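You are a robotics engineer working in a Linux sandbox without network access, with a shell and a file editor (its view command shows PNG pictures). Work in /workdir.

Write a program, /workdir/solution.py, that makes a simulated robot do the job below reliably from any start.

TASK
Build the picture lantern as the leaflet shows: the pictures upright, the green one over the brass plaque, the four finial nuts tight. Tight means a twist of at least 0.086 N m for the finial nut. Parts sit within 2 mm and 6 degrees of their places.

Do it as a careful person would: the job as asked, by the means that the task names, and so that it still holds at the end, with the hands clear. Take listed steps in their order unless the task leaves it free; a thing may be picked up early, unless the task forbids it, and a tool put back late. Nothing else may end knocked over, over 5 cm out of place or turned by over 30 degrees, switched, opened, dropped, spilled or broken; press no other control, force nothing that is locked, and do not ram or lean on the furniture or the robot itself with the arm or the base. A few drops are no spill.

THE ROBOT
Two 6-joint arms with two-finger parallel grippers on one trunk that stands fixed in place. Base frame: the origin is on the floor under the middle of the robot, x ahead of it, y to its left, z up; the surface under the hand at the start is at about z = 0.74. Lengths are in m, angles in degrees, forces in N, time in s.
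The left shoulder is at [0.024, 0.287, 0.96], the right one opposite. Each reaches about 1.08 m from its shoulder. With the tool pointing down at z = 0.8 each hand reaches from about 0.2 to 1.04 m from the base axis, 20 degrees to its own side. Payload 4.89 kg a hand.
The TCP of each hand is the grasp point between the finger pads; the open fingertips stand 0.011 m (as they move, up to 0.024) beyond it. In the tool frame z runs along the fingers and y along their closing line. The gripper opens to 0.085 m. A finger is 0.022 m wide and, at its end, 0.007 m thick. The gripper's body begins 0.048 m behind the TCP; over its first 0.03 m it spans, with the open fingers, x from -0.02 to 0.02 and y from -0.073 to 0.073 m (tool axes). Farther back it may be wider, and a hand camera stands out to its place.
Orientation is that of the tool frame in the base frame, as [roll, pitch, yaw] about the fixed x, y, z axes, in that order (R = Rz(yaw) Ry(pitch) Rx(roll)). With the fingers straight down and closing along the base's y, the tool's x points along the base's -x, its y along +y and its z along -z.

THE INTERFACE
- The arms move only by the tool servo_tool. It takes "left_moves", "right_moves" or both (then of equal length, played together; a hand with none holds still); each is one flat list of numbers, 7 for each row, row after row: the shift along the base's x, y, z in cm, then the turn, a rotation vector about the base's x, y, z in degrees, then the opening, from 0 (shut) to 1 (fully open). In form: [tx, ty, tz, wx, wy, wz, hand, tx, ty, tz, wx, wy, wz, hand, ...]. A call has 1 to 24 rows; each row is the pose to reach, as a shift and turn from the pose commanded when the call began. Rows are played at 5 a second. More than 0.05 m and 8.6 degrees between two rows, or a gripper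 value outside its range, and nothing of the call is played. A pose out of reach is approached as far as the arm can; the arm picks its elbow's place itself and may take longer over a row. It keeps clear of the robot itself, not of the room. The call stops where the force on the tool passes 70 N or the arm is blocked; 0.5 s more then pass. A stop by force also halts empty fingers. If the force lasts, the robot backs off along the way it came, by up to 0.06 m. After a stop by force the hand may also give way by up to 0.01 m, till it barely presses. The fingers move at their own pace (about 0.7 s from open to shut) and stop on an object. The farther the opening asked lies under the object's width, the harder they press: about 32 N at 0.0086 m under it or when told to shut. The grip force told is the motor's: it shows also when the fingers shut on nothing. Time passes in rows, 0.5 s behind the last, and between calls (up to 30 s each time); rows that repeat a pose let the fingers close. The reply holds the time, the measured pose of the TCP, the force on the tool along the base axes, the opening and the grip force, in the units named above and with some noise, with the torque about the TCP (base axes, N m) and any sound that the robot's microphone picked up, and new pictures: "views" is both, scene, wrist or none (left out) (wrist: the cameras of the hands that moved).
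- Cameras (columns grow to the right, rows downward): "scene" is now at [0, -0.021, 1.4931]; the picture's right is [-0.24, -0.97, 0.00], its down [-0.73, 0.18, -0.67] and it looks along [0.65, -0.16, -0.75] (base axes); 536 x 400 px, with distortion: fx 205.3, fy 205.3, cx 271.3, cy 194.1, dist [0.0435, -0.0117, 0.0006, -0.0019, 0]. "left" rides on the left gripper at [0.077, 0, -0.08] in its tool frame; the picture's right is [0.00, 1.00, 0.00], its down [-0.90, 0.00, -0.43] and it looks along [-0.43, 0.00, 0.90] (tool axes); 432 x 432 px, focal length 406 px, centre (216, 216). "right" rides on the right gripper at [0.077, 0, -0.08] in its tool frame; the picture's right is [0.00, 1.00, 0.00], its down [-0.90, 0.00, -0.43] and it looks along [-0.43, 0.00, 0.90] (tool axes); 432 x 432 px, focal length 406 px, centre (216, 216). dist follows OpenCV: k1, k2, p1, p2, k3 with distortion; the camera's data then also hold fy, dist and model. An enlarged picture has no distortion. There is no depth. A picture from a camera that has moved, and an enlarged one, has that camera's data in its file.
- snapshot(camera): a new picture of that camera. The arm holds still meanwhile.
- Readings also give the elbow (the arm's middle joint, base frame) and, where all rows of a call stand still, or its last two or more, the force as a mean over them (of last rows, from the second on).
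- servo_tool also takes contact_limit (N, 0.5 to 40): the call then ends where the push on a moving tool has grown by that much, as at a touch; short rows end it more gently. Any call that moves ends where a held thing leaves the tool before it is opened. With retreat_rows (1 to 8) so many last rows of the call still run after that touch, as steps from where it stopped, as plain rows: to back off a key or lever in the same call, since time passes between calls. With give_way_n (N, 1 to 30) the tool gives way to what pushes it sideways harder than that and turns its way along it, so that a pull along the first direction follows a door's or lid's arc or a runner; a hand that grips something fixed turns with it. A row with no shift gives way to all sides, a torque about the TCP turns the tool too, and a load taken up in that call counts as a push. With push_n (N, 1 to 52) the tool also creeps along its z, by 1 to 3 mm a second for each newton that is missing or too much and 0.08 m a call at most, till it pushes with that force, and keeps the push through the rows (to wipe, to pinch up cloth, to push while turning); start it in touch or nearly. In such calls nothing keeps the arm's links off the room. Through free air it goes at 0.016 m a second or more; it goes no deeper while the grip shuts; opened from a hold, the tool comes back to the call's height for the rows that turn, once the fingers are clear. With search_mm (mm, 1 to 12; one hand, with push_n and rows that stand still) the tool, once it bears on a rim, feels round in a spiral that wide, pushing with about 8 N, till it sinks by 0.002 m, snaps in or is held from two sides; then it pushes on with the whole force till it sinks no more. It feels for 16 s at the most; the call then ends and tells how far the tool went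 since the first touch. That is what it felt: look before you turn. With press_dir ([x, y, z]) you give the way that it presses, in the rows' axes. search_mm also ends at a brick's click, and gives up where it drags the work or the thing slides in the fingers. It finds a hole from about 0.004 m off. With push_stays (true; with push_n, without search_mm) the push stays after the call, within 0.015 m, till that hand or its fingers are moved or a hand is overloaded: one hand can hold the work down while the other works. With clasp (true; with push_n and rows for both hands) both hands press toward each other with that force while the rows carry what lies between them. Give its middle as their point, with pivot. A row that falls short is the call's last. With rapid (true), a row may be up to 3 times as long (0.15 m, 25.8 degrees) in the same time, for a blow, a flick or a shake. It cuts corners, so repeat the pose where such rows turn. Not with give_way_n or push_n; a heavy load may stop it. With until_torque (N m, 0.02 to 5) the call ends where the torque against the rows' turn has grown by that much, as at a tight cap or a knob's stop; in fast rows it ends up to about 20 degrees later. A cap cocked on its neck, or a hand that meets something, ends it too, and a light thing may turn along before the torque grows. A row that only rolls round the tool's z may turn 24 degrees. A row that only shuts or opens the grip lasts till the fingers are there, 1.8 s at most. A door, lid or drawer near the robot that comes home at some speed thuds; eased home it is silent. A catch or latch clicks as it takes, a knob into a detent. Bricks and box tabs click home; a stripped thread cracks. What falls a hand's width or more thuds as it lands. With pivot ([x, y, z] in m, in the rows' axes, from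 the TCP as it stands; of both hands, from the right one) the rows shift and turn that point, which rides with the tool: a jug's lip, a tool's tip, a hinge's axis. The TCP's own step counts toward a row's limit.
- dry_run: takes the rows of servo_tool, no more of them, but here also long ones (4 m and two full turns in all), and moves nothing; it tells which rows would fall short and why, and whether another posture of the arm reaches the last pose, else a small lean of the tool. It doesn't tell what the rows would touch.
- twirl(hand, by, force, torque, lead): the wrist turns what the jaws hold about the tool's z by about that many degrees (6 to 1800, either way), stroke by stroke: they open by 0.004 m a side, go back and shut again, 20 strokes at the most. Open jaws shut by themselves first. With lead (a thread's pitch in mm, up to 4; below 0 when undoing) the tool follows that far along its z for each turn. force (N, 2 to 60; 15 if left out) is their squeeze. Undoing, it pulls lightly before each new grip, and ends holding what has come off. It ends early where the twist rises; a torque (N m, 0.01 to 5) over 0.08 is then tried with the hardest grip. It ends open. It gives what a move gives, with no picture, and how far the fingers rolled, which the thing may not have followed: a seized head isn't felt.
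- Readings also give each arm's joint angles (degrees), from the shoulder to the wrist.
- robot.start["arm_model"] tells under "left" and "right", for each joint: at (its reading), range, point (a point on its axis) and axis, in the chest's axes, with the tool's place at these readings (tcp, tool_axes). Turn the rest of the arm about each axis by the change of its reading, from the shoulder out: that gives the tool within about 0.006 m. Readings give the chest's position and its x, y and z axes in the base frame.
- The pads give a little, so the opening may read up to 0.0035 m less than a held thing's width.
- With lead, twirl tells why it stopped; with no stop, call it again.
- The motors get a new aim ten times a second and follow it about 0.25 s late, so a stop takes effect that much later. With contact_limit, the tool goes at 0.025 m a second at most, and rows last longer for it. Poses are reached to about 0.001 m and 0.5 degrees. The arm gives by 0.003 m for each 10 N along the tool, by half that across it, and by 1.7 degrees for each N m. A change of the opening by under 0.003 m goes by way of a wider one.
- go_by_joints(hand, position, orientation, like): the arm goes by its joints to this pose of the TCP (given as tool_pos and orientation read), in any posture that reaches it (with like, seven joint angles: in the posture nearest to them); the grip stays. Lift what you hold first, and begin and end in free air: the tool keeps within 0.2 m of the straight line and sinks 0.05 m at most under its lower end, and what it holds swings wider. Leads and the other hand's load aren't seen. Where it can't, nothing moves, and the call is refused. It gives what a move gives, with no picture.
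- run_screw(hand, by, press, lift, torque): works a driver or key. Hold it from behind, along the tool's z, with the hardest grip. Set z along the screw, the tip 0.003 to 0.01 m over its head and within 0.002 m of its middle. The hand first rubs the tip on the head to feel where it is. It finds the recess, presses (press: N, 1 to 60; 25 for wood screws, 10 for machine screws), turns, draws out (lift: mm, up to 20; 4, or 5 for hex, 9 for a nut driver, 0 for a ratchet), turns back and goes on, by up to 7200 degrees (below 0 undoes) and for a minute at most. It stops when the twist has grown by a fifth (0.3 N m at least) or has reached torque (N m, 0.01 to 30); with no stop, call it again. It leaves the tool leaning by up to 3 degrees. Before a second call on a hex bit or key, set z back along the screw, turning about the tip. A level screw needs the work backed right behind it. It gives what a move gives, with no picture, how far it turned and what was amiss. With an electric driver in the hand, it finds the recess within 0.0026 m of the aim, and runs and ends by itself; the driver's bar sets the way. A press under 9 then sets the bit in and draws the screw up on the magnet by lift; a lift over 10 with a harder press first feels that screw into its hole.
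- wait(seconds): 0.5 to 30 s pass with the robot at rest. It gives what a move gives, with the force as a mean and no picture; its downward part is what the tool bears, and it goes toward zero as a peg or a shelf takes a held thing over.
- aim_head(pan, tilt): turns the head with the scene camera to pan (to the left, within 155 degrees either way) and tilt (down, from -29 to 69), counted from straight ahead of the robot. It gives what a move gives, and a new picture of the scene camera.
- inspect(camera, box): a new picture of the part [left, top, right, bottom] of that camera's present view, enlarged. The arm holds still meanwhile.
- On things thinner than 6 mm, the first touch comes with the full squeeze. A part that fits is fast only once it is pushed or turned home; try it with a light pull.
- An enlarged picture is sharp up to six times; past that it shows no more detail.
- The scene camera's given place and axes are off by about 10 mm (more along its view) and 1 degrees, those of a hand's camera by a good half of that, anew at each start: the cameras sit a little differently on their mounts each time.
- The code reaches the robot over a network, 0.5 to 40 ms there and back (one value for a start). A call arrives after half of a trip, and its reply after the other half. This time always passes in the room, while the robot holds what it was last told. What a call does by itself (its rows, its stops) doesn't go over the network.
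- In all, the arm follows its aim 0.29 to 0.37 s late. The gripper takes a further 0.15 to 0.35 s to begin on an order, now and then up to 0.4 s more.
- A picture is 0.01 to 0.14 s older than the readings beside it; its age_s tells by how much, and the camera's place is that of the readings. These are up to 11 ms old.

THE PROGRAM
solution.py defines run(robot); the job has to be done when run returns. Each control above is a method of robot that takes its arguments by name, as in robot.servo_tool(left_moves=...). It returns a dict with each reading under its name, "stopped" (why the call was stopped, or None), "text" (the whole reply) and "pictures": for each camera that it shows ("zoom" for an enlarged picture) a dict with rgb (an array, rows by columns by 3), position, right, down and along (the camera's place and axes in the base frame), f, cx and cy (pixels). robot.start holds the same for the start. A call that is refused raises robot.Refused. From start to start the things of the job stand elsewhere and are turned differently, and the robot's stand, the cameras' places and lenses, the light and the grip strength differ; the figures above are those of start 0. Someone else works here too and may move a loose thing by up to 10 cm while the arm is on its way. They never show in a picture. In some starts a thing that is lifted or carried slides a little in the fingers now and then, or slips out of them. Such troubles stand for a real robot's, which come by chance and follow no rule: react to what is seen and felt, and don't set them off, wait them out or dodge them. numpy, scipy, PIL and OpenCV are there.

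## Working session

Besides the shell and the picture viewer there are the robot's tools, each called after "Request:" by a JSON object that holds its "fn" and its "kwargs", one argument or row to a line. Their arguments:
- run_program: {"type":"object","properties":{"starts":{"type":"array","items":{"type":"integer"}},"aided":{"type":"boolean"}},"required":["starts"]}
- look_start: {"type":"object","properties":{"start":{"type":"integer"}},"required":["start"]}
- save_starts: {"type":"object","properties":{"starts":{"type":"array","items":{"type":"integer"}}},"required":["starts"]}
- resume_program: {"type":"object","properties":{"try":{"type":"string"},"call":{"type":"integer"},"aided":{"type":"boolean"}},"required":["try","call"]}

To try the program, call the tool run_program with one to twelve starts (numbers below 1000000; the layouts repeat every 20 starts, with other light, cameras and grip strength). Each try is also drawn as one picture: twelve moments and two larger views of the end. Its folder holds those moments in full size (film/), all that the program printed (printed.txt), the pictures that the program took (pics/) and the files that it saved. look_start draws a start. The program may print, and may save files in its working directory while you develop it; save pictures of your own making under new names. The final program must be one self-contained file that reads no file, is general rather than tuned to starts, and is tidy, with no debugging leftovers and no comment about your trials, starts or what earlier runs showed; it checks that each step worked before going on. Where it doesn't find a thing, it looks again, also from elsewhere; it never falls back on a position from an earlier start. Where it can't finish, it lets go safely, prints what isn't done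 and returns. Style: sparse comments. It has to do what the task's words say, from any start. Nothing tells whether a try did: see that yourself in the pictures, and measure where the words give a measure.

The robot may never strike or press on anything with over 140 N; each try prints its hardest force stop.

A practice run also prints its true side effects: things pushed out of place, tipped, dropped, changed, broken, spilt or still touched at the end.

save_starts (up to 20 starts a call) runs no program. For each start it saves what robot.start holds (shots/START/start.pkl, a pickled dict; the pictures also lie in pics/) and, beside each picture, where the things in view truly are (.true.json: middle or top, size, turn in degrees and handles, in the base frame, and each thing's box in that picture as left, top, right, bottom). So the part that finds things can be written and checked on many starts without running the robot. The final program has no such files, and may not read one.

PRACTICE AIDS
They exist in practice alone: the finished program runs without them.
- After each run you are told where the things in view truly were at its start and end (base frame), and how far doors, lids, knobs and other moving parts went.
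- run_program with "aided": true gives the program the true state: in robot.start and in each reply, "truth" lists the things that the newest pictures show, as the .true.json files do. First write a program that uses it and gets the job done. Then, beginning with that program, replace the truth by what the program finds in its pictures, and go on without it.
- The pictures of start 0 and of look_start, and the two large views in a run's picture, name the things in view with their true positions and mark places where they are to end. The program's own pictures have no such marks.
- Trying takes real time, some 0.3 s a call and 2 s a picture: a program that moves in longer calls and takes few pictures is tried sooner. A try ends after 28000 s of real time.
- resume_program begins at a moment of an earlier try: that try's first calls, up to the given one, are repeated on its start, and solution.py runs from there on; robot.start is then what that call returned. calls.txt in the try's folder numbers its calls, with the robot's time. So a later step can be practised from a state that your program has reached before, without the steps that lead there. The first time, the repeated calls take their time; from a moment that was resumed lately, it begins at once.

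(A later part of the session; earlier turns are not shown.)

View /workdir/tmp/a.png

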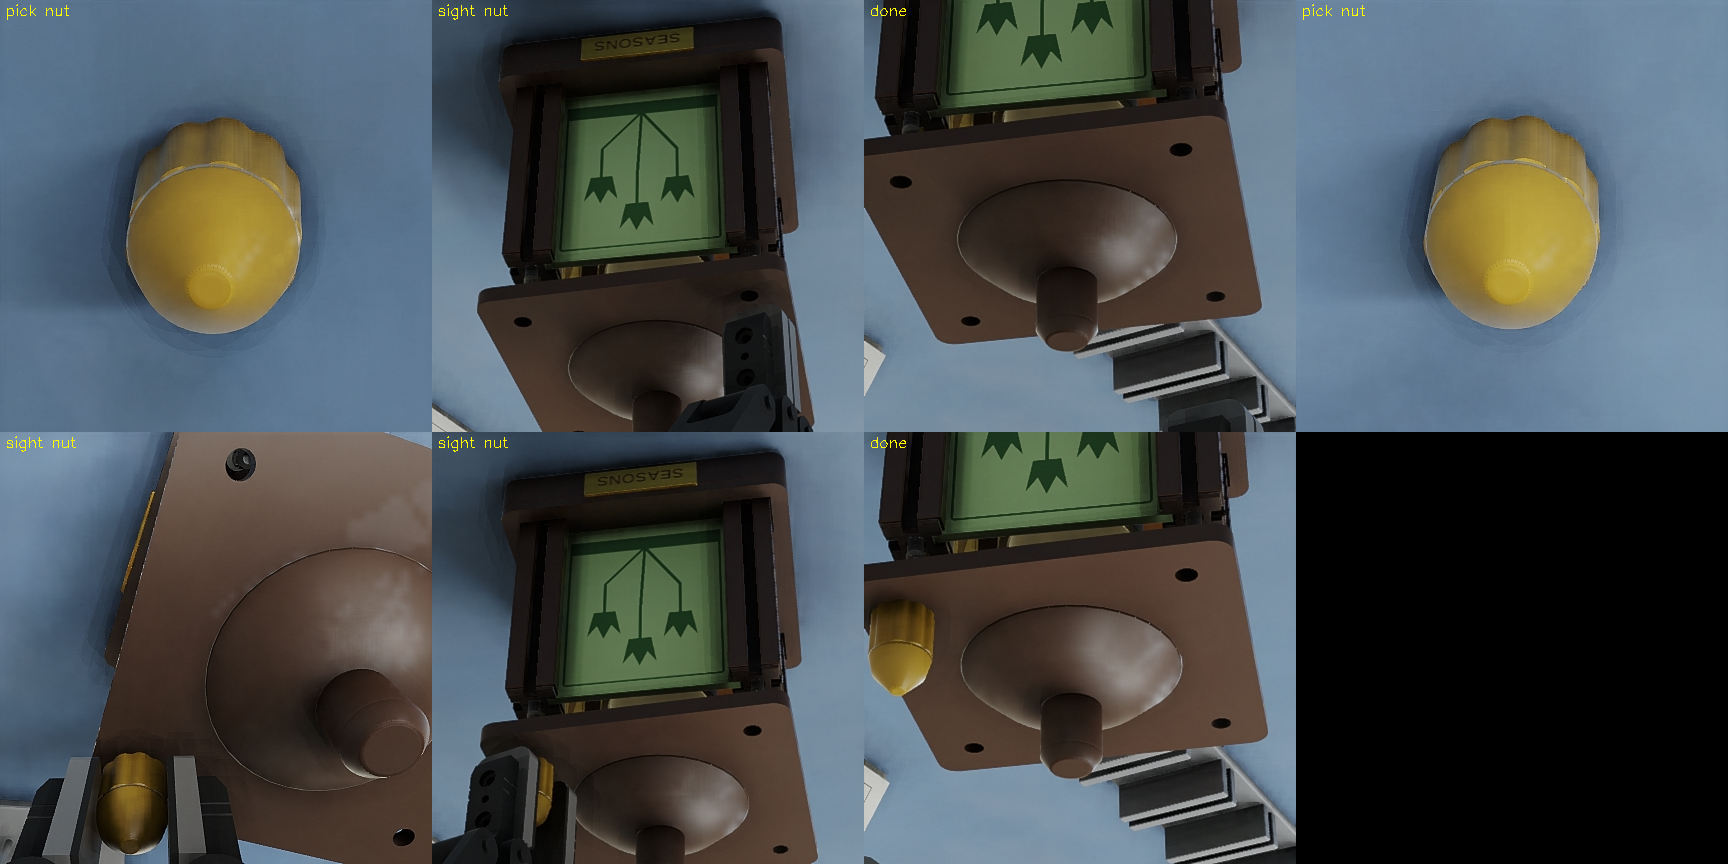

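Request:
{"fn": "run_program", "kwargs": {
  "starts": [100,101,102,103,104,105,106,107,108,109],
  "aided": true
}}

```text
start 100: the program ran to its end; ended at 31 s after 21 calls; force stops 0; side effects: none; picture: runs/017_start100/film.png
truly, at the start (base frame, m): lantern base middle [0.696, -0.139, 0.799], turned 6.0 degrees; battery tea light middle [0.736, -0.008, 0.758], turned 159.0 degrees; diffuser tube middle [0.695, -0.279, 0.77], turned -144.0 degrees; corner post middle [0.809, -0.291, 0.792], turned -104.0 degrees; corner post middle [0.798, -0.334, 0.792], turned -104.0 degrees; corner post middle [0.787, -0.378, 0.792], turned -104.0 degrees; corner post middle [0.776, -0.422, 0.792], turned -104.0 degrees; spring panel middle [0.747, 0.137, 0.786], turned 0.0 degrees; summer panel middle [0.747, 0.241, 0.786], turned 0.0 degrees; autumn panel middle [0.746, 0.085, 0.786], turned 0.0 degrees; winter panel middle [0.747, 0.191, 0.786], turned 0.0 degrees; lantern roof middle [0.66, -0.456, 0.76], turned 75.0 degrees; finial nut middle [0.569, -0.104, 0.752], turned -179.0 degrees; finial nut middle [0.823, 0.057, 0.752], turned 150.0 degrees; finial nut middle [0.55, 0.244, 0.752], turned 144.0 degrees; finial nut middle [0.605, 0.112, 0.752], turned 136.0 degrees
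truly, at the end (base frame, m): lantern base middle [0.696, -0.139, 0.799], turned 6.0 degrees; battery tea light middle [0.736, -0.008, 0.758], turned 159.0 degrees; diffuser tube middle [0.695, -0.279, 0.77], turned -144.0 degrees; corner post middle [0.809, -0.291, 0.792], turned -104.0 degrees; corner post middle [0.798, -0.334, 0.792], turned -104.0 degrees; corner post middle [0.787, -0.378, 0.792], turned -104.0 degrees; corner post middle [0.776, -0.422, 0.792], turned -104.0 degrees; spring panel middle [0.747, 0.137, 0.786], turned 0.0 degrees; summer panel middle [0.747, 0.241, 0.786], turned 0.0 degrees; autumn panel middle [0.746, 0.085, 0.786], turned 0.0 degrees; winter panel middle [0.747, 0.191, 0.786], turned 0.0 degrees; lantern roof middle [0.66, -0.456, 0.76], turned 75.0 degrees; finial nut middle [0.569, -0.104, 0.752], turned -179.0 degrees; finial nut middle [0.823, 0.057, 0.752], turned 150.0 degrees; finial nut middle [0.55, 0.244, 0.752], turned 144.0 degrees; finial nut middle [0.605, 0.112, 0.752], turned 136.0 degrees

start 101: the program ran to its end; ended at 30 s after 21 calls; force stops 0; side effects: none; picture: runs/017_start101/film.png
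truly, at the start (base frame, m): lantern base middle [0.501, 0.025, 0.799], turned 18.0 degrees; battery tea light middle [0.515, -0.212, 0.758], turned -57.0 degrees; diffuser tube middle [0.667, -0.215, 0.77], turned -124.0 degrees; corner post middle [0.727, -0.297, 0.792], turned -80.0 degrees; corner post middle [0.735, -0.342, 0.792], turned -80.0 degrees; corner post middle [0.743, -0.386, 0.792], turned -80.0 degrees; corner post middle [0.751, -0.43, 0.792], turned -80.0 degrees; spring panel middle [0.558, 0.204, 0.786], turned 7.0 degrees; summer panel middle [0.545, 0.307, 0.786], turned 7.0 degrees; autumn panel middle [0.565, 0.152, 0.786], turned 7.0 degrees; winter panel middle [0.551, 0.258, 0.786], turned 7.0 degrees; lantern roof middle [0.599, -0.396, 0.76], turned -13.0 degrees; finial nut middle [0.393, -0.128, 0.752], turned -69.0 degrees; finial nut middle [0.639, -0.047, 0.752], turned 118.0 degrees; finial nut middle [0.52, -0.082, 0.752], turned -171.0 degrees; finial nut middle [0.683, -0.083, 0.752], turned -60.0 degrees
truly, at the end (base frame, m): lantern base middle [0.501, 0.025, 0.799], turned 18.0 degrees; battery tea light middle [0.515, -0.212, 0.758], turned -57.0 degrees; diffuser tube middle [0.667, -0.215, 0.77], turned -124.0 degrees; corner post middle [0.727, -0.297, 0.792], turned -80.0 degrees; corner post middle [0.735, -0.342, 0.792], turned -80.0 degrees; corner post middle [0.743, -0.386, 0.792], turned -80.0 degrees; corner post middle [0.751, -0.43, 0.792], turned -80.0 degrees; spring panel middle [0.558, 0.204, 0.786], turned 7.0 degrees; summer panel middle [0.545, 0.307, 0.786], turned 7.0 degrees; autumn panel middle [0.565, 0.152, 0.786], turned 7.0 degrees; winter panel middle [0.551, 0.258, 0.786], turned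 7.0 degrees; lantern roof middle [0.599, -0.396, 0.76], turned -13.0 degrees; finial nut middle [0.393, -0.128, 0.752], turned -69.0 degrees; finial nut middle [0.639, -0.047, 0.752], turned 118.0 degrees; finial nut middle [0.52, -0.082, 0.752], turned -171.0 degrees; finial nut middle [0.683, -0.083, 0.752], turned -60.0 degrees

start 102: the program ran to its end; ended at 30 s after 21 calls; force stops 0; side effects: none; picture: runs/017_start102/film.png
truly, at the start (base frame, m): lantern base middle [0.79, 0.007, 0.799], turned -130.0 degrees; battery tea light middle [0.606, -0.236, 0.758], turned -120.0 degrees; diffuser tube middle [0.511, -0.129, 0.77], turned -135.0 degrees; corner post middle [0.817, -0.201, 0.792], turned -89.0 degrees; corner post middle [0.817, -0.246, 0.792], turned -89.0 degrees; corner post middle [0.817, -0.291, 0.792], turned -89.0 degrees; corner post middle [0.818, -0.336, 0.792], turned -89.0 degrees; spring panel middle [0.83, 0.284, 0.786], turned 18.0 degrees; summer panel middle [0.798, 0.383, 0.786], turned 18.0 degrees; autumn panel middle [0.845, 0.235, 0.786], turned 18.0 degrees; winter panel middle [0.813, 0.336, 0.786], turned 18.0 degrees; lantern roof middle [0.705, -0.194, 0.76], turned -91.0 degrees; finial nut middle [0.514, -0.066, 0.752], turned 15.0 degrees; finial nut middle [0.633, 0.191, 0.752], turned -111.0 degrees; finial nut middle [0.665, 0.072, 0.752], turned -154.0 degrees; finial nut middle [0.651, 0.26, 0.752], turned 38.0 degrees
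truly, at the end (base frame, m): lantern base middle [0.79, 0.007, 0.799], turned -130.0 degrees; battery tea light middle [0.606, -0.236, 0.758], turned -120.0 degrees; diffuser tube middle [0.511, -0.129, 0.77], turned -135.0 degrees; corner post middle [0.817, -0.201, 0.792], turned -89.0 degrees; corner post middle [0.817, -0.246, 0.792], turned -89.0 degrees; corner post middle [0.817, -0.291, 0.792], turned -89.0 degrees; corner post middle [0.818, -0.336, 0.792], turned -89.0 degrees; spring panel middle [0.83, 0.284, 0.786], turned 18.0 degrees; summer panel middle [0.798, 0.383, 0.786], turned 18.0 degrees; autumn panel middle [0.845, 0.235, 0.786], turned 18.0 degrees; winter panel middle [0.813, 0.336, 0.786], turned 18.0 degrees; lantern roof middle [0.705, -0.194, 0.76], turned -91.0 degrees; finial nut middle [0.514, -0.066, 0.752], turned 15.0 degrees; finial nut middle [0.633, 0.191, 0.752], turned -111.0 degrees; finial nut middle [0.665, 0.072, 0.752], turned -154.0 degrees; finial nut middle [0.651, 0.26, 0.752], turned 38.0 degrees

start 103: the program ran to its end; ended at 30 s after 21 calls; force stops 0; side effects: none; picture: runs/017_start103/film.png
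truly, at the start (base frame, m): lantern base middle [0.69, -0.014, 0.799], turned 88.0 degrees; battery tea light middle [0.536, -0.03, 0.758], turned -147.0 degrees; diffuser tube middle [0.649, -0.371, 0.77], turned -135.0 degrees; corner post middle [0.839, -0.255, 0.792], turned -100.0 degrees; corner post middle [0.831, -0.299, 0.792], turned -100.0 degrees; corner post middle [0.823, -0.343, 0.792], turned -100.0 degrees; corner post middle [0.815, -0.388, 0.792], turned -100.0 degrees; spring panel middle [0.654, 0.158, 0.786], turned -6.0 degrees; summer panel middle [0.664, 0.261, 0.786], turned -6.0 degrees; autumn panel middle [0.649, 0.106, 0.786], turned -6.0 degrees; winter panel middle [0.66, 0.212, 0.786], turned -6.0 degrees; lantern roof middle [0.635, -0.232, 0.76], turned -157.0 degrees; finial nut middle [0.78, -0.144, 0.752], turned 108.0 degrees; finial nut middle [0.764, 0.284, 0.752], turned 57.0 degrees; finial nut middle [0.531, 0.129, 0.752], turned -119.0 degrees; finial nut middle [0.705, 0.421, 0.752], turned 65.0 degrees
truly, at the end (base frame, m): lantern base middle [0.69, -0.014, 0.799], turned 88.0 degrees; battery tea light middle [0.536, -0.03, 0.758], turned -147.0 degrees; diffuser tube middle [0.649, -0.371, 0.77], turned -135.0 degrees; corner post middle [0.839, -0.255, 0.792], turned -100.0 degrees; corner post middle [0.831, -0.299, 0.792], turned -100.0 degrees; corner post middle [0.823, -0.343, 0.792], turned -100.0 degrees; corner post middle [0.815, -0.388, 0.792], turned -100.0 degrees; spring panel middle [0.654, 0.158, 0.786], turned -6.0 degrees; summer panel middle [0.664, 0.261, 0.786], turned -6.0 degrees; autumn panel middle [0.649, 0.106, 0.786], turned -6.0 degrees; winter panel middle [0.66, 0.212,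 0.786], turned -6.0 degrees; lantern roof middle [0.635, -0.232, 0.76], turned -157.0 degrees; finial nut middle [0.764, 0.284, 0.752], turned 57.0 degrees; finial nut middle [0.531, 0.129, 0.752], turned -119.0 degrees; finial nut middle [0.705, 0.421, 0.752], turned 65.0 degrees

start 104: the program ran to its end; ended at 30 s after 21 calls; force stops 0; side effects: none; picture: runs/017_start104/film.png
truly, at the start (base frame, m): lantern base middle [0.731, 0.134, 0.799], turned -33.0 degrees; battery tea light middle [0.565, 0.182, 0.758], turned -35.0 degrees; diffuser tube middle [0.628, -0.009, 0.77], turned 56.0 degrees; corner post middle [0.792, -0.103, 0.792], turned -88.0 degrees; corner post middle [0.794, -0.148, 0.792], turned -88.0 degrees; corner post middle [0.796, -0.193, 0.792], turned -88.0 degrees; corner post middle [0.797, -0.238, 0.792], turned -88.0 degrees; spring panel middle [0.699, 0.324, 0.786], turned -27.0 degrees; summer panel middle [0.746, 0.417, 0.786], turned -27.0 degrees; autumn panel middle [0.675, 0.278, 0.786], turned -27.0 degrees; winter panel middle [0.723, 0.373, 0.786], turned -27.0 degrees; lantern roof middle [0.565, -0.252, 0.76], turned 169.0 degrees; finial nut middle [0.623, 0.207, 0.752], turned -118.0 degrees; finial nut middle [0.574, 0.093, 0.752], turned -17.0 degrees; finial nut middle [0.554, 0.438, 0.752], turned -121.0 degrees; panel rack middle [0.711, 0.348, 0.752], turned -117.0 degrees
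truly, at the end (base frame, m): lantern base middle [0.731, 0.134, 0.799], turned -33.0 degrees; battery tea light middle [0.565, 0.182, 0.758], turned -35.0 degrees; diffuser tube middle [0.628, -0.009, 0.77], turned 56.0 degrees; corner post middle [0.792, -0.103, 0.792], turned -88.0 degrees; corner post middle [0.794, -0.148, 0.792], turned -88.0 degrees; corner post middle [0.796, -0.193, 0.792], turned -88.0 degrees; corner post middle [0.797, -0.238, 0.792], turned -88.0 degrees; spring panel middle [0.699, 0.324, 0.786], turned -27.0 degrees; summer panel middle [0.746, 0.417, 0.786], turned -27.0 degrees; autumn panel middle [0.675, 0.278, 0.786], turned -27.0 degrees; winter panel middle [0.723, 0.373, 0.786], turned -27.0 degrees; lantern roof middle [0.565, -0.252, 0.76], turned 169.0 degrees; finial nut middle [0.623, 0.207, 0.752], turned -118.0 degrees; finial nut middle [0.574, 0.093, 0.752], turned -17.0 degrees; finial nut middle [0.554, 0.438, 0.752], turned -121.0 degrees; finial nut middle [0.764, 0.519, 0.752], turned -44.0 degrees

start 105: the program ran to its end; ended at 31 s after 21 calls; force stops 0; side effects: none; picture: runs/017_start105/film.png
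truly, at the start (base frame, m): lantern base middle [0.74, -0.042, 0.799], turned -85.0 degrees; battery tea light middle [0.695, 0.071, 0.758], turned 163.0 degrees; diffuser tube middle [0.56, -0.025, 0.77], turned -73.0 degrees; corner post middle [0.776, -0.22, 0.792], turned -66.0 degrees; corner post middle [0.794, -0.262, 0.792], turned -66.0 degrees; corner post middle [0.813, -0.303, 0.792], turned -66.0 degrees; corner post middle [0.831, -0.344, 0.792], turned -66.0 degrees; spring panel middle [0.824, 0.14, 0.786], turned -11.0 degrees; summer panel middle [0.844, 0.243, 0.786], turned -11.0 degrees; autumn panel middle [0.814, 0.089, 0.786], turned -11.0 degrees; winter panel middle [0.834, 0.194, 0.786], turned -11.0 degrees; lantern roof middle [0.486, -0.184, 0.76], turned -13.0 degrees; finial nut middle [0.735, 0.29, 0.752], turned -139.0 degrees; finial nut middle [0.827, -0.138, 0.752], turned 168.0 degrees; finial nut middle [0.681, 0.2, 0.752], turned -96.0 degrees; finial nut middle [0.485, 0.055, 0.752], turned 153.0 degrees
truly, at the end (base frame, m): lantern base middle [0.74, -0.042, 0.799], turned -85.0 degrees; battery tea light middle [0.695, 0.071, 0.758], turned 163.0 degrees; diffuser tube middle [0.56, -0.025, 0.77], turned -73.0 degrees; corner post middle [0.776, -0.22, 0.792], turned -66.0 degrees; corner post middle [0.794, -0.262, 0.792], turned -66.0 degrees; corner post middle [0.813, -0.303, 0.792], turned -66.0 degrees; corner post middle [0.831, -0.344, 0.792], turned -66.0 degrees; spring panel middle [0.824, 0.14, 0.786], turned -11.0 degrees; summer panel middle [0.844, 0.243, 0.786], turned -11.0 degrees; autumn panel middle [0.814, 0.089, 0.786], turned -11.0 degrees; winter panel middle [0.834, 0.194, 0.786],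 turned -11.0 degrees; lantern roof middle [0.486, -0.184, 0.76], turned -13.0 degrees; finial nut middle [0.735, 0.29, 0.752], turned -139.0 degrees; finial nut middle [0.681, 0.2, 0.752], turned -96.0 degrees; finial nut middle [0.485, 0.055, 0.752], turned 153.0 degrees

start 106: the program ran to its end; ended at 30 s after 21 calls; force stops 0; side effects: none; picture: runs/017_start106/film.png
truly, at the start (base frame, m): lantern base middle [0.717, -0.026, 0.799], turned -96.0 degrees; battery tea light middle [0.621, 0.077, 0.758], turned -152.0 degrees; diffuser tube middle [0.597, -0.049, 0.77], turned 11.0 degrees; corner post middle [0.811, -0.251, 0.792], turned -63.0 degrees; corner post middle [0.832, -0.291, 0.792], turned -63.0 degrees; corner post middle [0.852, -0.331, 0.792], turned -63.0 degrees; corner post middle [0.872, -0.371, 0.792], turned -63.0 degrees; spring panel middle [0.711, 0.202, 0.786], turned -8.0 degrees; summer panel middle [0.726, 0.305, 0.786], turned -8.0 degrees; autumn panel middle [0.703, 0.151, 0.786], turned -8.0 degrees; winter panel middle [0.718, 0.256, 0.786], turned -8.0 degrees; lantern roof middle [0.567, -0.178, 0.76], turned 178.0 degrees; finial nut middle [0.468, 0.085, 0.752], turned -162.0 degrees; finial nut middle [0.635, 0.204, 0.752], turned -129.0 degrees; finial nut middle [0.762, 0.404, 0.752], turned 76.0 degrees; finial nut middle [0.814, 0.236, 0.752], turned 48.0 degrees
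truly, at the end (base frame, m): lantern base middle [0.717, -0.026, 0.799], turned -96.0 degrees; battery tea light middle [0.621, 0.077, 0.758], turned -152.0 degrees; diffuser tube middle [0.597, -0.049, 0.77], turned 11.0 degrees; corner post middle [0.811, -0.251, 0.792], turned -63.0 degrees; corner post middle [0.832, -0.291, 0.792], turned -63.0 degrees; corner post middle [0.852, -0.331, 0.792], turned -63.0 degrees; corner post middle [0.872, -0.371, 0.792], turned -63.0 degrees; spring panel middle [0.711, 0.202, 0.786], turned -8.0 degrees; summer panel middle [0.726, 0.305, 0.786], turned -8.0 degrees; autumn panel middle [0.703, 0.151, 0.786], turned -8.0 degrees; winter panel middle [0.718, 0.256, 0.786], turned -8.0 degrees; lantern roof middle [0.567, -0.178, 0.76], turned 178.0 degrees; finial nut middle [0.468, 0.085, 0.752], turned -162.0 degrees; finial nut middle [0.635, 0.204, 0.752], turned -129.0 degrees; finial nut middle [0.762, 0.404, 0.752], turned 76.0 degrees; finial nut middle [0.814, 0.236, 0.752], turned 48.0 degrees

start 107: the program ran to its end; ended at 31 s after 21 calls; force stops 0; side effects: none; picture: runs/017_start107/film.png
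truly, at the start (base frame, m): lantern base middle [0.611, 0.1, 0.799], turned -82.0 degrees; battery tea light middle [0.555, 0.346, 0.758], turned 131.0 degrees; diffuser tube middle [0.501, 0.23, 0.77], turned -12.0 degrees; corner post middle [0.784, -0.095, 0.792], turned -91.0 degrees; corner post middle [0.784, -0.14, 0.792], turned -91.0 degrees; corner post middle [0.783, -0.185, 0.792], turned -91.0 degrees; corner post middle [0.782, -0.23, 0.792], turned -91.0 degrees; spring panel middle [0.662, 0.349, 0.786], turned 0.0 degrees; summer panel middle [0.661, 0.453, 0.786], turned 0.0 degrees; autumn panel middle [0.662, 0.297, 0.786], turned 0.0 degrees; winter panel middle [0.662, 0.404, 0.786], turned 0.0 degrees; lantern roof middle [0.565, -0.1, 0.76], turned -47.0 degrees; finial nut middle [0.727, 0.513, 0.752], turned 33.0 degrees; finial nut middle [0.602, 0.407, 0.752], turned 173.0 degrees; finial nut middle [0.54, 0.488, 0.752], turned -150.0 degrees; finial nut middle [0.57, 0.258, 0.752], turned -89.0 degrees
truly, at the end (base frame, m): lantern base middle [0.611, 0.1, 0.799], turned -82.0 degrees; battery tea light middle [0.555, 0.346, 0.758], turned 131.0 degrees; diffuser tube middle [0.501, 0.23, 0.77], turned -12.0 degrees; corner post middle [0.784, -0.095, 0.792], turned -91.0 degrees; corner post middle [0.784, -0.14, 0.792], turned -91.0 degrees; corner post middle [0.783, -0.185, 0.792], turned -91.0 degrees; corner post middle [0.782, -0.23, 0.792], turned -91.0 degrees; spring panel middle [0.662, 0.349, 0.786], turned 0.0 degrees; summer panel middle [0.661, 0.453, 0.786], turned 0.0 degrees; autumn panel middle [0.662, 0.297, 0.786], turned 0.0 degrees; winter panel middle [0.662, 0.404, 0.786], turned 0.0 degrees; lantern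 roof middle [0.565, -0.1, 0.76], turned -47.0 degrees; finial nut middle [0.727, 0.513, 0.752], turned 33.0 degrees; finial nut middle [0.602, 0.407, 0.752], turned 173.0 degrees; finial nut middle [0.54, 0.488, 0.752], turned -150.0 degrees; finial nut middle [0.57, 0.258, 0.752], turned -89.0 degrees

start 108: the program ran to its end; ended at 30 s after 21 calls; force stops 0; side effects: none; picture: runs/017_start108/film.png
truly, at the start (base frame, m): lantern base middle [0.571, 0.008, 0.799], turned 152.0 degrees; battery tea light middle [0.406, -0.056, 0.758], turned 160.0 degrees; diffuser tube middle [0.569, -0.341, 0.77], turned 46.0 degrees; corner post middle [0.693, -0.167, 0.792], turned -90.0 degrees; corner post middle [0.693, -0.212, 0.792], turned -90.0 degrees; corner post middle [0.693, -0.257, 0.792], turned -90.0 degrees; corner post middle [0.692, -0.302, 0.792], turned -90.0 degrees; spring panel middle [0.578, 0.231, 0.786], turned -4.0 degrees; summer panel middle [0.584, 0.335, 0.786], turned -4.0 degrees; autumn panel middle [0.575, 0.18, 0.786], turned -4.0 degrees; winter panel middle [0.581, 0.286, 0.786], turned -4.0 degrees; lantern roof middle [0.521, -0.18, 0.76], turned -145.0 degrees; finial nut middle [0.709, 0.032, 0.752], turned -93.0 degrees; finial nut middle [0.707, 0.267, 0.752], turned -139.0 degrees; finial nut middle [0.487, 0.28, 0.752], turned 44.0 degrees; panel rack middle [0.58, 0.259, 0.752], turned -94.0 degrees
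truly, at the end (base frame, m): lantern base middle [0.571, 0.008, 0.799], turned 152.0 degrees; battery tea light middle [0.406, -0.056, 0.758], turned 160.0 degrees; diffuser tube middle [0.569, -0.341, 0.77], turned 46.0 degrees; corner post middle [0.693, -0.167, 0.792], turned -90.0 degrees; corner post middle [0.693, -0.212, 0.792], turned -90.0 degrees; corner post middle [0.693, -0.257, 0.792], turned -90.0 degrees; corner post middle [0.692, -0.302, 0.792], turned -90.0 degrees; spring panel middle [0.578, 0.231, 0.786], turned -4.0 degrees; summer panel middle [0.584, 0.335, 0.786], turned -4.0 degrees; autumn panel middle [0.575, 0.18, 0.786], turned -4.0 degrees; winter panel middle [0.581, 0.286, 0.786], turned -4.0 degrees; lantern roof middle [0.521, -0.18, 0.76], turned -145.0 degrees; finial nut middle [0.707, 0.267, 0.752], turned -139.0 degrees; finial nut middle [0.487, 0.28, 0.752], turned 44.0 degrees; panel rack middle [0.58, 0.259, 0.752], turned -94.0 degrees

start 109: the program ran to its end; ended at 30 s after 21 calls; force stops 0; side effects: none; picture: runs/017_start109/film.png
truly, at the start (base frame, m): lantern base middle [0.551, 0.02, 0.799], turned -20.0 degrees; battery tea light middle [0.539, -0.278, 0.758], turned 65.0 degrees; diffuser tube middle [0.554, 0.218, 0.77], turned 71.0 degrees; corner post middle [0.704, -0.068, 0.792], turned -95.0 degrees; corner post middle [0.7, -0.112, 0.792], turned -95.0 degrees; corner post middle [0.696, -0.157, 0.792], turned -95.0 degrees; corner post middle [0.692, -0.202, 0.792], turned -95.0 degrees; spring panel middle [0.64, 0.293, 0.786], turned 0.0 degrees; summer panel middle [0.639, 0.397, 0.786], turned 0.0 degrees; autumn panel middle [0.641, 0.241, 0.786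], turned 0.0 degrees; winter panel middle [0.64, 0.348, 0.786], turned 0.0 degrees; lantern roof middle [0.588, -0.159, 0.76], turned 96.0 degrees; finial nut middle [0.531, 0.311, 0.752], turned -46.0 degrees; finial nut middle [0.469, 0.394, 0.752], turned -50.0 degrees; finial nut middle [0.639, 0.132, 0.752], turned -125.0 degrees; finial nut middle [0.68, 0.173, 0.752], turned 130.0 degrees
truly, at the end (base frame, m): lantern base middle [0.551, 0.02, 0.799], turned -20.0 degrees; battery tea light middle [0.539, -0.278, 0.758], turned 65.0 degrees; diffuser tube middle [0.554, 0.218, 0.77], turned 71.0 degrees; corner post middle [0.704, -0.068, 0.792], turned -95.0 degrees; corner post middle [0.7, -0.112, 0.792], turned -95.0 degrees; corner post middle [0.696, -0.157, 0.792], turned -95.0 degrees; corner post middle [0.692, -0.202, 0.792], turned -95.0 degrees; spring panel middle [0.64, 0.293, 0.786], turned 0.0 degrees; summer panel middle [0.639, 0.397, 0.786], turned 0.0 degrees; autumn panel middle [0.641, 0.241, 0.786], turned 0.0 degrees; winter panel middle [0.64, 0.348, 0.786], turned 0.0 degrees; lantern roof middle [0.588, -0.159, 0.76], turned 96.0 degrees; finial nut middle [0.531, 0.311, 0.752], turned -46.0 degrees; finial nut middle [0.469, 0.394, 0.752], turned -50.0 degrees; finial nut middle [0.639, 0.132, 0.752], turned -125.0 degrees; finial nut middle [0.68, 0.173, 0.752], turned 130.0 degrees
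```

```bash
cd /workdir; ls runs | tail -10; cat runs/*start100/log.txt; ls -l --time-style=full-iso runs/*start10?/views.pkl
```

```text
017_start100
017_start101
017_start102
017_start103
017_start104
017_start105
017_start106
017_start107
017_start108
017_start109
left 0.42 0.38 (np.float64(0.0010082160277222992), np.float64(0.22360677504512225))
left 0.42 0.12 (np.float64(0.000315176316341), np.float64(0.22360677504512225))
left 0.68 0.14 (np.float64(0.012873587721251167), np.float64(1.0175158410672127))
left 0.68 0.42 (np.float64(0.012839212499412703), np.float64(0.8062256740744664))
right 0.42 0.38 (np.float64(0.00042973621887910143), np.float64(0.10000000000000203))
right 0.42 0.12 (np.float64(0.0007077594899545914), np.float64(0.10000000000000203))
right 0.68 0.14 (np.float64(0.01135881408876967), np.float64(0.9070023431343731))
right 0.68 0.42 (np.float64(0.012406863686079258), np.float64(0.8078595930102771))
-rw-r--r-- 1 agent agent 4518400 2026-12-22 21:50:40.028851764 +0000 runs/017_start100/views.pkl
-rw-r--r-- 1 agent agent 4518400 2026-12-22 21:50:11.412850557 +0000 runs/017_start101/views.pkl
-rw-r--r-- 1 agent agent 4518400 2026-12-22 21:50:35.768851584 +0000 runs/017_start102/views.pkl
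-rw-r--r-- 1 agent agent 4518152 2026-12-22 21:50:41.432851823 +0000 runs/017_start103/views.pkl
-rw-r--r-- 1 agent agent 4518400 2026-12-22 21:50:10.376850513 +0000 runs/017_start104/views.pkl
-rw-r--r-- 1 agent agent 4518276 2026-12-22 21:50:40.768851795 +0000 runs/017_start105/views.pkl
-rw-r--r-- 1 agent agent 4518400 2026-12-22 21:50:14.192850674 +0000 runs/017_start106/views.pkl
-rw-r--r-- 1 agent agent 4518025 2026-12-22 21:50:59.196852572 +0000 runs/017_start107/views.pkl
-rw-r--r-- 1 agent agent 4518027 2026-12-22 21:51:01.704852678 +0000 runs/017_start108/views.pkl
-rw-r--r-- 1 agent agent 4518400 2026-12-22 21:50:12.084850585 +0000 runs/017_start109/views.pkl
```

```bash
cd /workdir && ls && ls dev && wc -l dev/*.py && cat dev/p1_geom.py
```

```text
dev
pics
runs
shots
solution.py
start0
tmp
build.py
devtools.py
lib.py
meas.py
measure1.py
measure2.py
measure3.py
measure4.py
measure5.py
mlib.py
p1_geom.py
p2_view.py
p3_arm.py
p4_calib.py
sheet.py
t1.py
x1.py
x2.py
   10 dev/build.py
   33 dev/devtools.py
   38 dev/lib.py
   44 dev/meas.py
   91 dev/measure1.py
   42 dev/measure2.py
   65 dev/measure3.py
   38 dev/measure4.py
   28 dev/measure5.py
   39 dev/mlib.py
  241 dev/p1_geom.py
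  212 dev/p2_view.py
  122 dev/p3_arm.py
   32 dev/p4_calib.py
   11 dev/sheet.py
   22 dev/t1.py
   21 dev/x1.py
  189 dev/x2.py
 1278 total
"""Builds the picture lantern with two arms, guided by edge models fitted to the hand cameras' pictures."""
from collections import namedtuple
from functools import cached_property

import cv2
import numpy as np
from scipy.optimize import least_squares
from scipy.spatial.transform import Rotation

MM = 1e-3
UP = np.array([0.0, 0.0, 1.0])


# ---------------------------------------------------------------- poses (4 x 4 matrices)

def pose(position=(0, 0, 0), rotation=None):
    T = np.eye(4)
    T[:3, 3] = position
    if rotation is not None:
        T[:3, :3] = rotation
    return T


def shift(x=0.0, y=0.0, z=0.0):
    return pose((x, y, z))


def turn(axis, degrees):
    return pose(rotation=Rotation.from_euler(axis, degrees, degrees=True).as_matrix())


def twist(six):
    return pose(six[:3], Rotation.from_rotvec(six[3:]).as_matrix())


def untwist(T):
    return np.r_[T[:3, 3], Rotation.from_matrix(T[:3, :3]).as_rotvec()]


def inv(T):
    return pose(-T[:3, :3].T @ T[:3, 3], T[:3, :3].T)


def apply(T, points):
    return np.asarray(points, float) @ T[:3, :3].T + T[:3, 3]


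def unit(v):
    v = np.asarray(v, float)
    return v / np.maximum(np.linalg.norm(v, axis=-1, keepdims=True), 1e-12)


def wrap(degrees, period=360.0):
    return (degrees + period / 2) % period - period / 2


def yaw_of(T):
    return np.degrees(np.arctan2(T[1, 0], T[0, 0]))


def tilt_of(T):
    return np.degrees(np.arccos(np.clip(T[2, 2], -1, 1)))


def standing(position, yaw=0.0):
    return pose(position) @ turn('z', yaw)


def gap(A, B):
    """Distance (m) and angle (degrees) between two poses."""
    d = untwist(inv(A) @ B)
    return np.linalg.norm(d[:3]), np.degrees(np.linalg.norm(d[3:]))


# ---------------------------------------------------------------- shapes of the parts (built in mm)

class Shape:
    """Edges with the normals of their two faces, and convex solids that hide what lies behind them."""

    def __init__(self):
        self.edges = np.zeros((0, 13))
        self.solids = []

    def lines(self, a, b, normal1, normal2, crease):
        columns = [np.broadcast_to(c, np.shape(a)) for c in (a * MM, b * MM, normal1, normal2)]
        self.edges = np.vstack([self.edges, np.column_stack(columns + [np.full(len(a), crease)])])
        return self

    def rim(self, outline, z):
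        loop = np.c_[outline, np.full(len(outline), z)]
        return self.lines(loop, np.roll(loop, -1, 0), UP, UP, True)

    def loft(self, rings, creases=(), foot=True, solid=True):
        """A skin over rings of (outline, z), from the bottom up."""
        loops = [np.c_[outline, np.full(len(outline), z)] for outline, z in rings]
        faces = [-UP] + [unit(np.cross(np.roll(a, -1, 0) - a, b - a)) for a, b in zip(loops, loops[1:])] + [UP]
        for k, loop in enumerate(loops):
            if k or foot:
                self.lines(loop, np.roll(loop, -1, 0), faces[k], faces[k + 1], k in creases)
            if k:
                self.lines(loops[k - 1], loop, np.roll(faces[k], 1, 0), faces[k], False)
        if solid:
            for (low, z0), (high, z1) in zip(rings, rings[1:]):
                every = max(1, len(low) // 12) if len(low) > 20 else 1
                if z1 > z0:
                    self.solid(low[::every], z0, z1, high[::every])
        return self

    def solid(self, low, z0, z1, high=None):
        high = np.c_[low if high is None else high, np.full(len(low), z1)] * MM
        low = np.c_[low, np.full(len(low), z0)] * MM
        normals = unit(np.cross(np.roll(low, -1, 0) - low, high - low))
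        planes = np.vstack([np.c_[normals, np.sum(normals * low, 1)], [0, 0, 1, z1 * MM], [0, 0, -1, -z0 * MM]])
        self.solids.append((planes, np.vstack([low, high])))
        return self

    def prism(self, outline, z0, z1, foot=True):
        return self.loft([(outline, z0), (outline, z1)], creases=(1,), foot=foot)

    def lathe(self, profile, at=(0, 0), sides=36, **options):
        return self.loft([(circle(radius, at, sides), z) for radius, z in profile], **options)

    def add(self, other, T):
        R = T[:3, :3]
        a, b, n1, n2, crease = np.split(other.edges, [3, 6, 9, 12], 1)
        self.edges = np.vstack([self.edges, np.c_[apply(T, a), apply(T, b), n1 @ R.T, n2 @ R.T, crease]])
        for planes, corners in other.solids:
            normals = planes[:, :3] @ R.T
            self.solids.append((np.c_[normals, planes[:, 3] + normals @ T[:3, 3]], apply(T, corners)))
        return self

    @property
    def corners(self):
        return np.vstack([corners for _, corners in self.solids])

    def distance(self, points):
        """How far outside the solids each point lies, at the least."""
        return np.min([np.max(points @ planes[:, :3].T - planes[:, 3], 1) for planes, _ in self.solids], 0)


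QUADRANTS = np.array([[1, 1], [-1, 1], [-1, -1], [1, -1]])


def circle(radius, at=(0, 0), sides=32):
    angles = np.arange(sides) * 2 * np.pi / sides
    return np.c_[np.cos(angles), np.sin(angles)] * radius + at


def oblong(length, width, at=(0, 0), rounding=0.0):
    corners = QUADRANTS * [length / 2 - rounding, width / 2 - rounding] + at
    if not rounding:
        return corners
    arcs = np.radians(90 * np.arange(4)[:, None] + np.linspace(0, 90, 4))
    return (corners[:, None] + rounding * np.stack([np.cos(arcs), np.sin(arcs)], -1)).reshape(-1, 2)


RODS = QUADRANTS * 40.0
DECK, WELL_FLOOR, POCKET_FLOOR, EAVES, ROOF_TOP, ROD_TOP = 20.0, 16.0, 16.0, 104.0, 109.6, 119.0
POST_LENGTH, PANEL_WIDTH, PANEL_HEIGHT, PANEL_THICKNESS = 88.0, 69.0, 83.0, 3.8


def base_shape():
    shape = Shape().prism(oblong(112, 112, rounding=6), 0, DECK, foot=False).rim(circle(19.35), DECK)
    for rod in RODS:
        shape.rim(oblong(18.6, 18.6, rod), DECK)
        shape.lathe([(2.3, POCKET_FLOOR), (2.3, 108), (2.5, 108), (2.5, ROD_TOP - 0.9), (1.6, ROD_TOP)], rod, 12)
    return shape


def post_shape():
    def section(half):
        side = np.array([[half, -half], [half, -2.3], [5, -2.3], [5, 2.3], [half, 2.3]])
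        return np.vstack([side @ np.linalg.matrix_power([[0, 1], [-1, 0]], k) for k in range(4)])

    rings = [(section(8.2), 0), (section(8.95), 1.5), (section(8.95), POST_LENGTH - 1.5), (section(8.2), POST_LENGTH)]
    shape = Shape().loft(rings, creases=(3,), solid=False).rim(circle(2.95, sides=16), POST_LENGTH)
    shape.solid(oblong(10, 10), 0, POST_LENGTH)
    for k, quadrant in enumerate(QUADRANTS):
        shape.solid(oblong(6.65, 6.65, quadrant * 5.625), 1, POST_LENGTH - 1)
        lips = np.array([[8.95, -2.3, 2], [8.95, 2.3, 2]])
        shape.add(Shape().lines(lips, lips + (POST_LENGTH - 4) * UP, (1, 0, 0), (1, 0, 0), True), turn('z', 90 * k))
    return shape


def panel_shape():
    half, cut = PANEL_WIDTH / 2, 2.0
    face = np.array([[half - cut, 0], [half, cut], [half, PANEL_HEIGHT], [-half, PANEL_HEIGHT], [-half, cut], [cut - half, 0]])
    sheet = Shape().loft([(face, -PANEL_THICKNESS / 2), (face, PANEL_THICKNESS / 2)], creases=(0, 1))
    sheet.edges[-len(face):, 12] = True
    return Shape().add(sheet, turn('x', 90))


def roof_shape():
    thickness = ROOF_TOP - EAVES
    shape = Shape().prism(oblong(108, 108, rounding=6), 0, thickness, foot=False).rim(circle(32.5), thickness)
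    for rod in RODS:
        shape.rim(circle(2.95, rod, 16), thickness)
    shape.solid(circle(32, sides=12), thickness, 14, circle(10, sides=12))
    return shape.lathe([(9, 14), (9, 36.3), (5.7, 40)], sides=24, creases=(2,), foot=False)


def rack_shape():
    shape = Shape().prism(oblong(60, 210), 0, 5, foot=False)
    for slot in RACK_SLOTS:
        shape.solid(oblong(54, 17, (0, slot)), 5, 24)
    return shape


RACK_SLOTS = (np.arange(4) - 1.5) * 52.5
BOARD_PEGS = (np.arange(4) - 1.5) * 45.0
SHAPES = {
    'base': base_shape(),
    'light': Shape().lathe([(17.9, 0), (18.9, 1), (18.9, 15), (17, 17.2)], creases=(3,))
                    .lathe([(2.9, 17.2), (5, 24), (0.9, 36.2)], sides=12),
    'tube': Shape().lathe([(23, 0), (23, 60)], creases=(1,)).rim(circle(19.6), 60),
    'post': post_shape(),
    'panel': panel_shape(),
    'roof': roof_shape(),
    'nut': Shape().lathe([(8.85, 0), (8.9, 13.9), (7.55, 19), (3.15, 23.7), (2, 25)], sides=24),
    'rack': rack_shape(),
    'board': Shape().prism(oblong(50, 180), 0, 8, foot=False),
}


def fingertip(width):
    """How far beyond the TCP the fingers end at that opening (both in mm)."""
    return np.sqrt(57 ** 2 - (width / 2 - 5.5) ** 2) - 33


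def finger_shape(width):
    shape, half, tip = Shape(), width / 2, fingertip(width)
    for side in (1, -1):
        shape.solid(oblong(23, 8, (0, side * (half + 3.5))), tip - 40, tip)
        shape.solid(oblong(17, 14, (0, side * (half + 7))), tip - 40, tip - 6)
        shape.solid(oblong(40, 72, (0, side * 36)), -80, tip - 38, oblong(32, 33, (0, side * (half + 15.5))))
    return shape


HAND_BODY = (Shape().solid(oblong(40, 86), -100, -47, oblong(36, 44)).solid(circle(40, sides=8), -200, -100)
             .solid(circle(65, sides=8), -310, -185).solid(oblong(26, 34, (-42, 0)), -120, -81)
             .solid(oblong(66, 30, (69, 0)), -125, -80))
```

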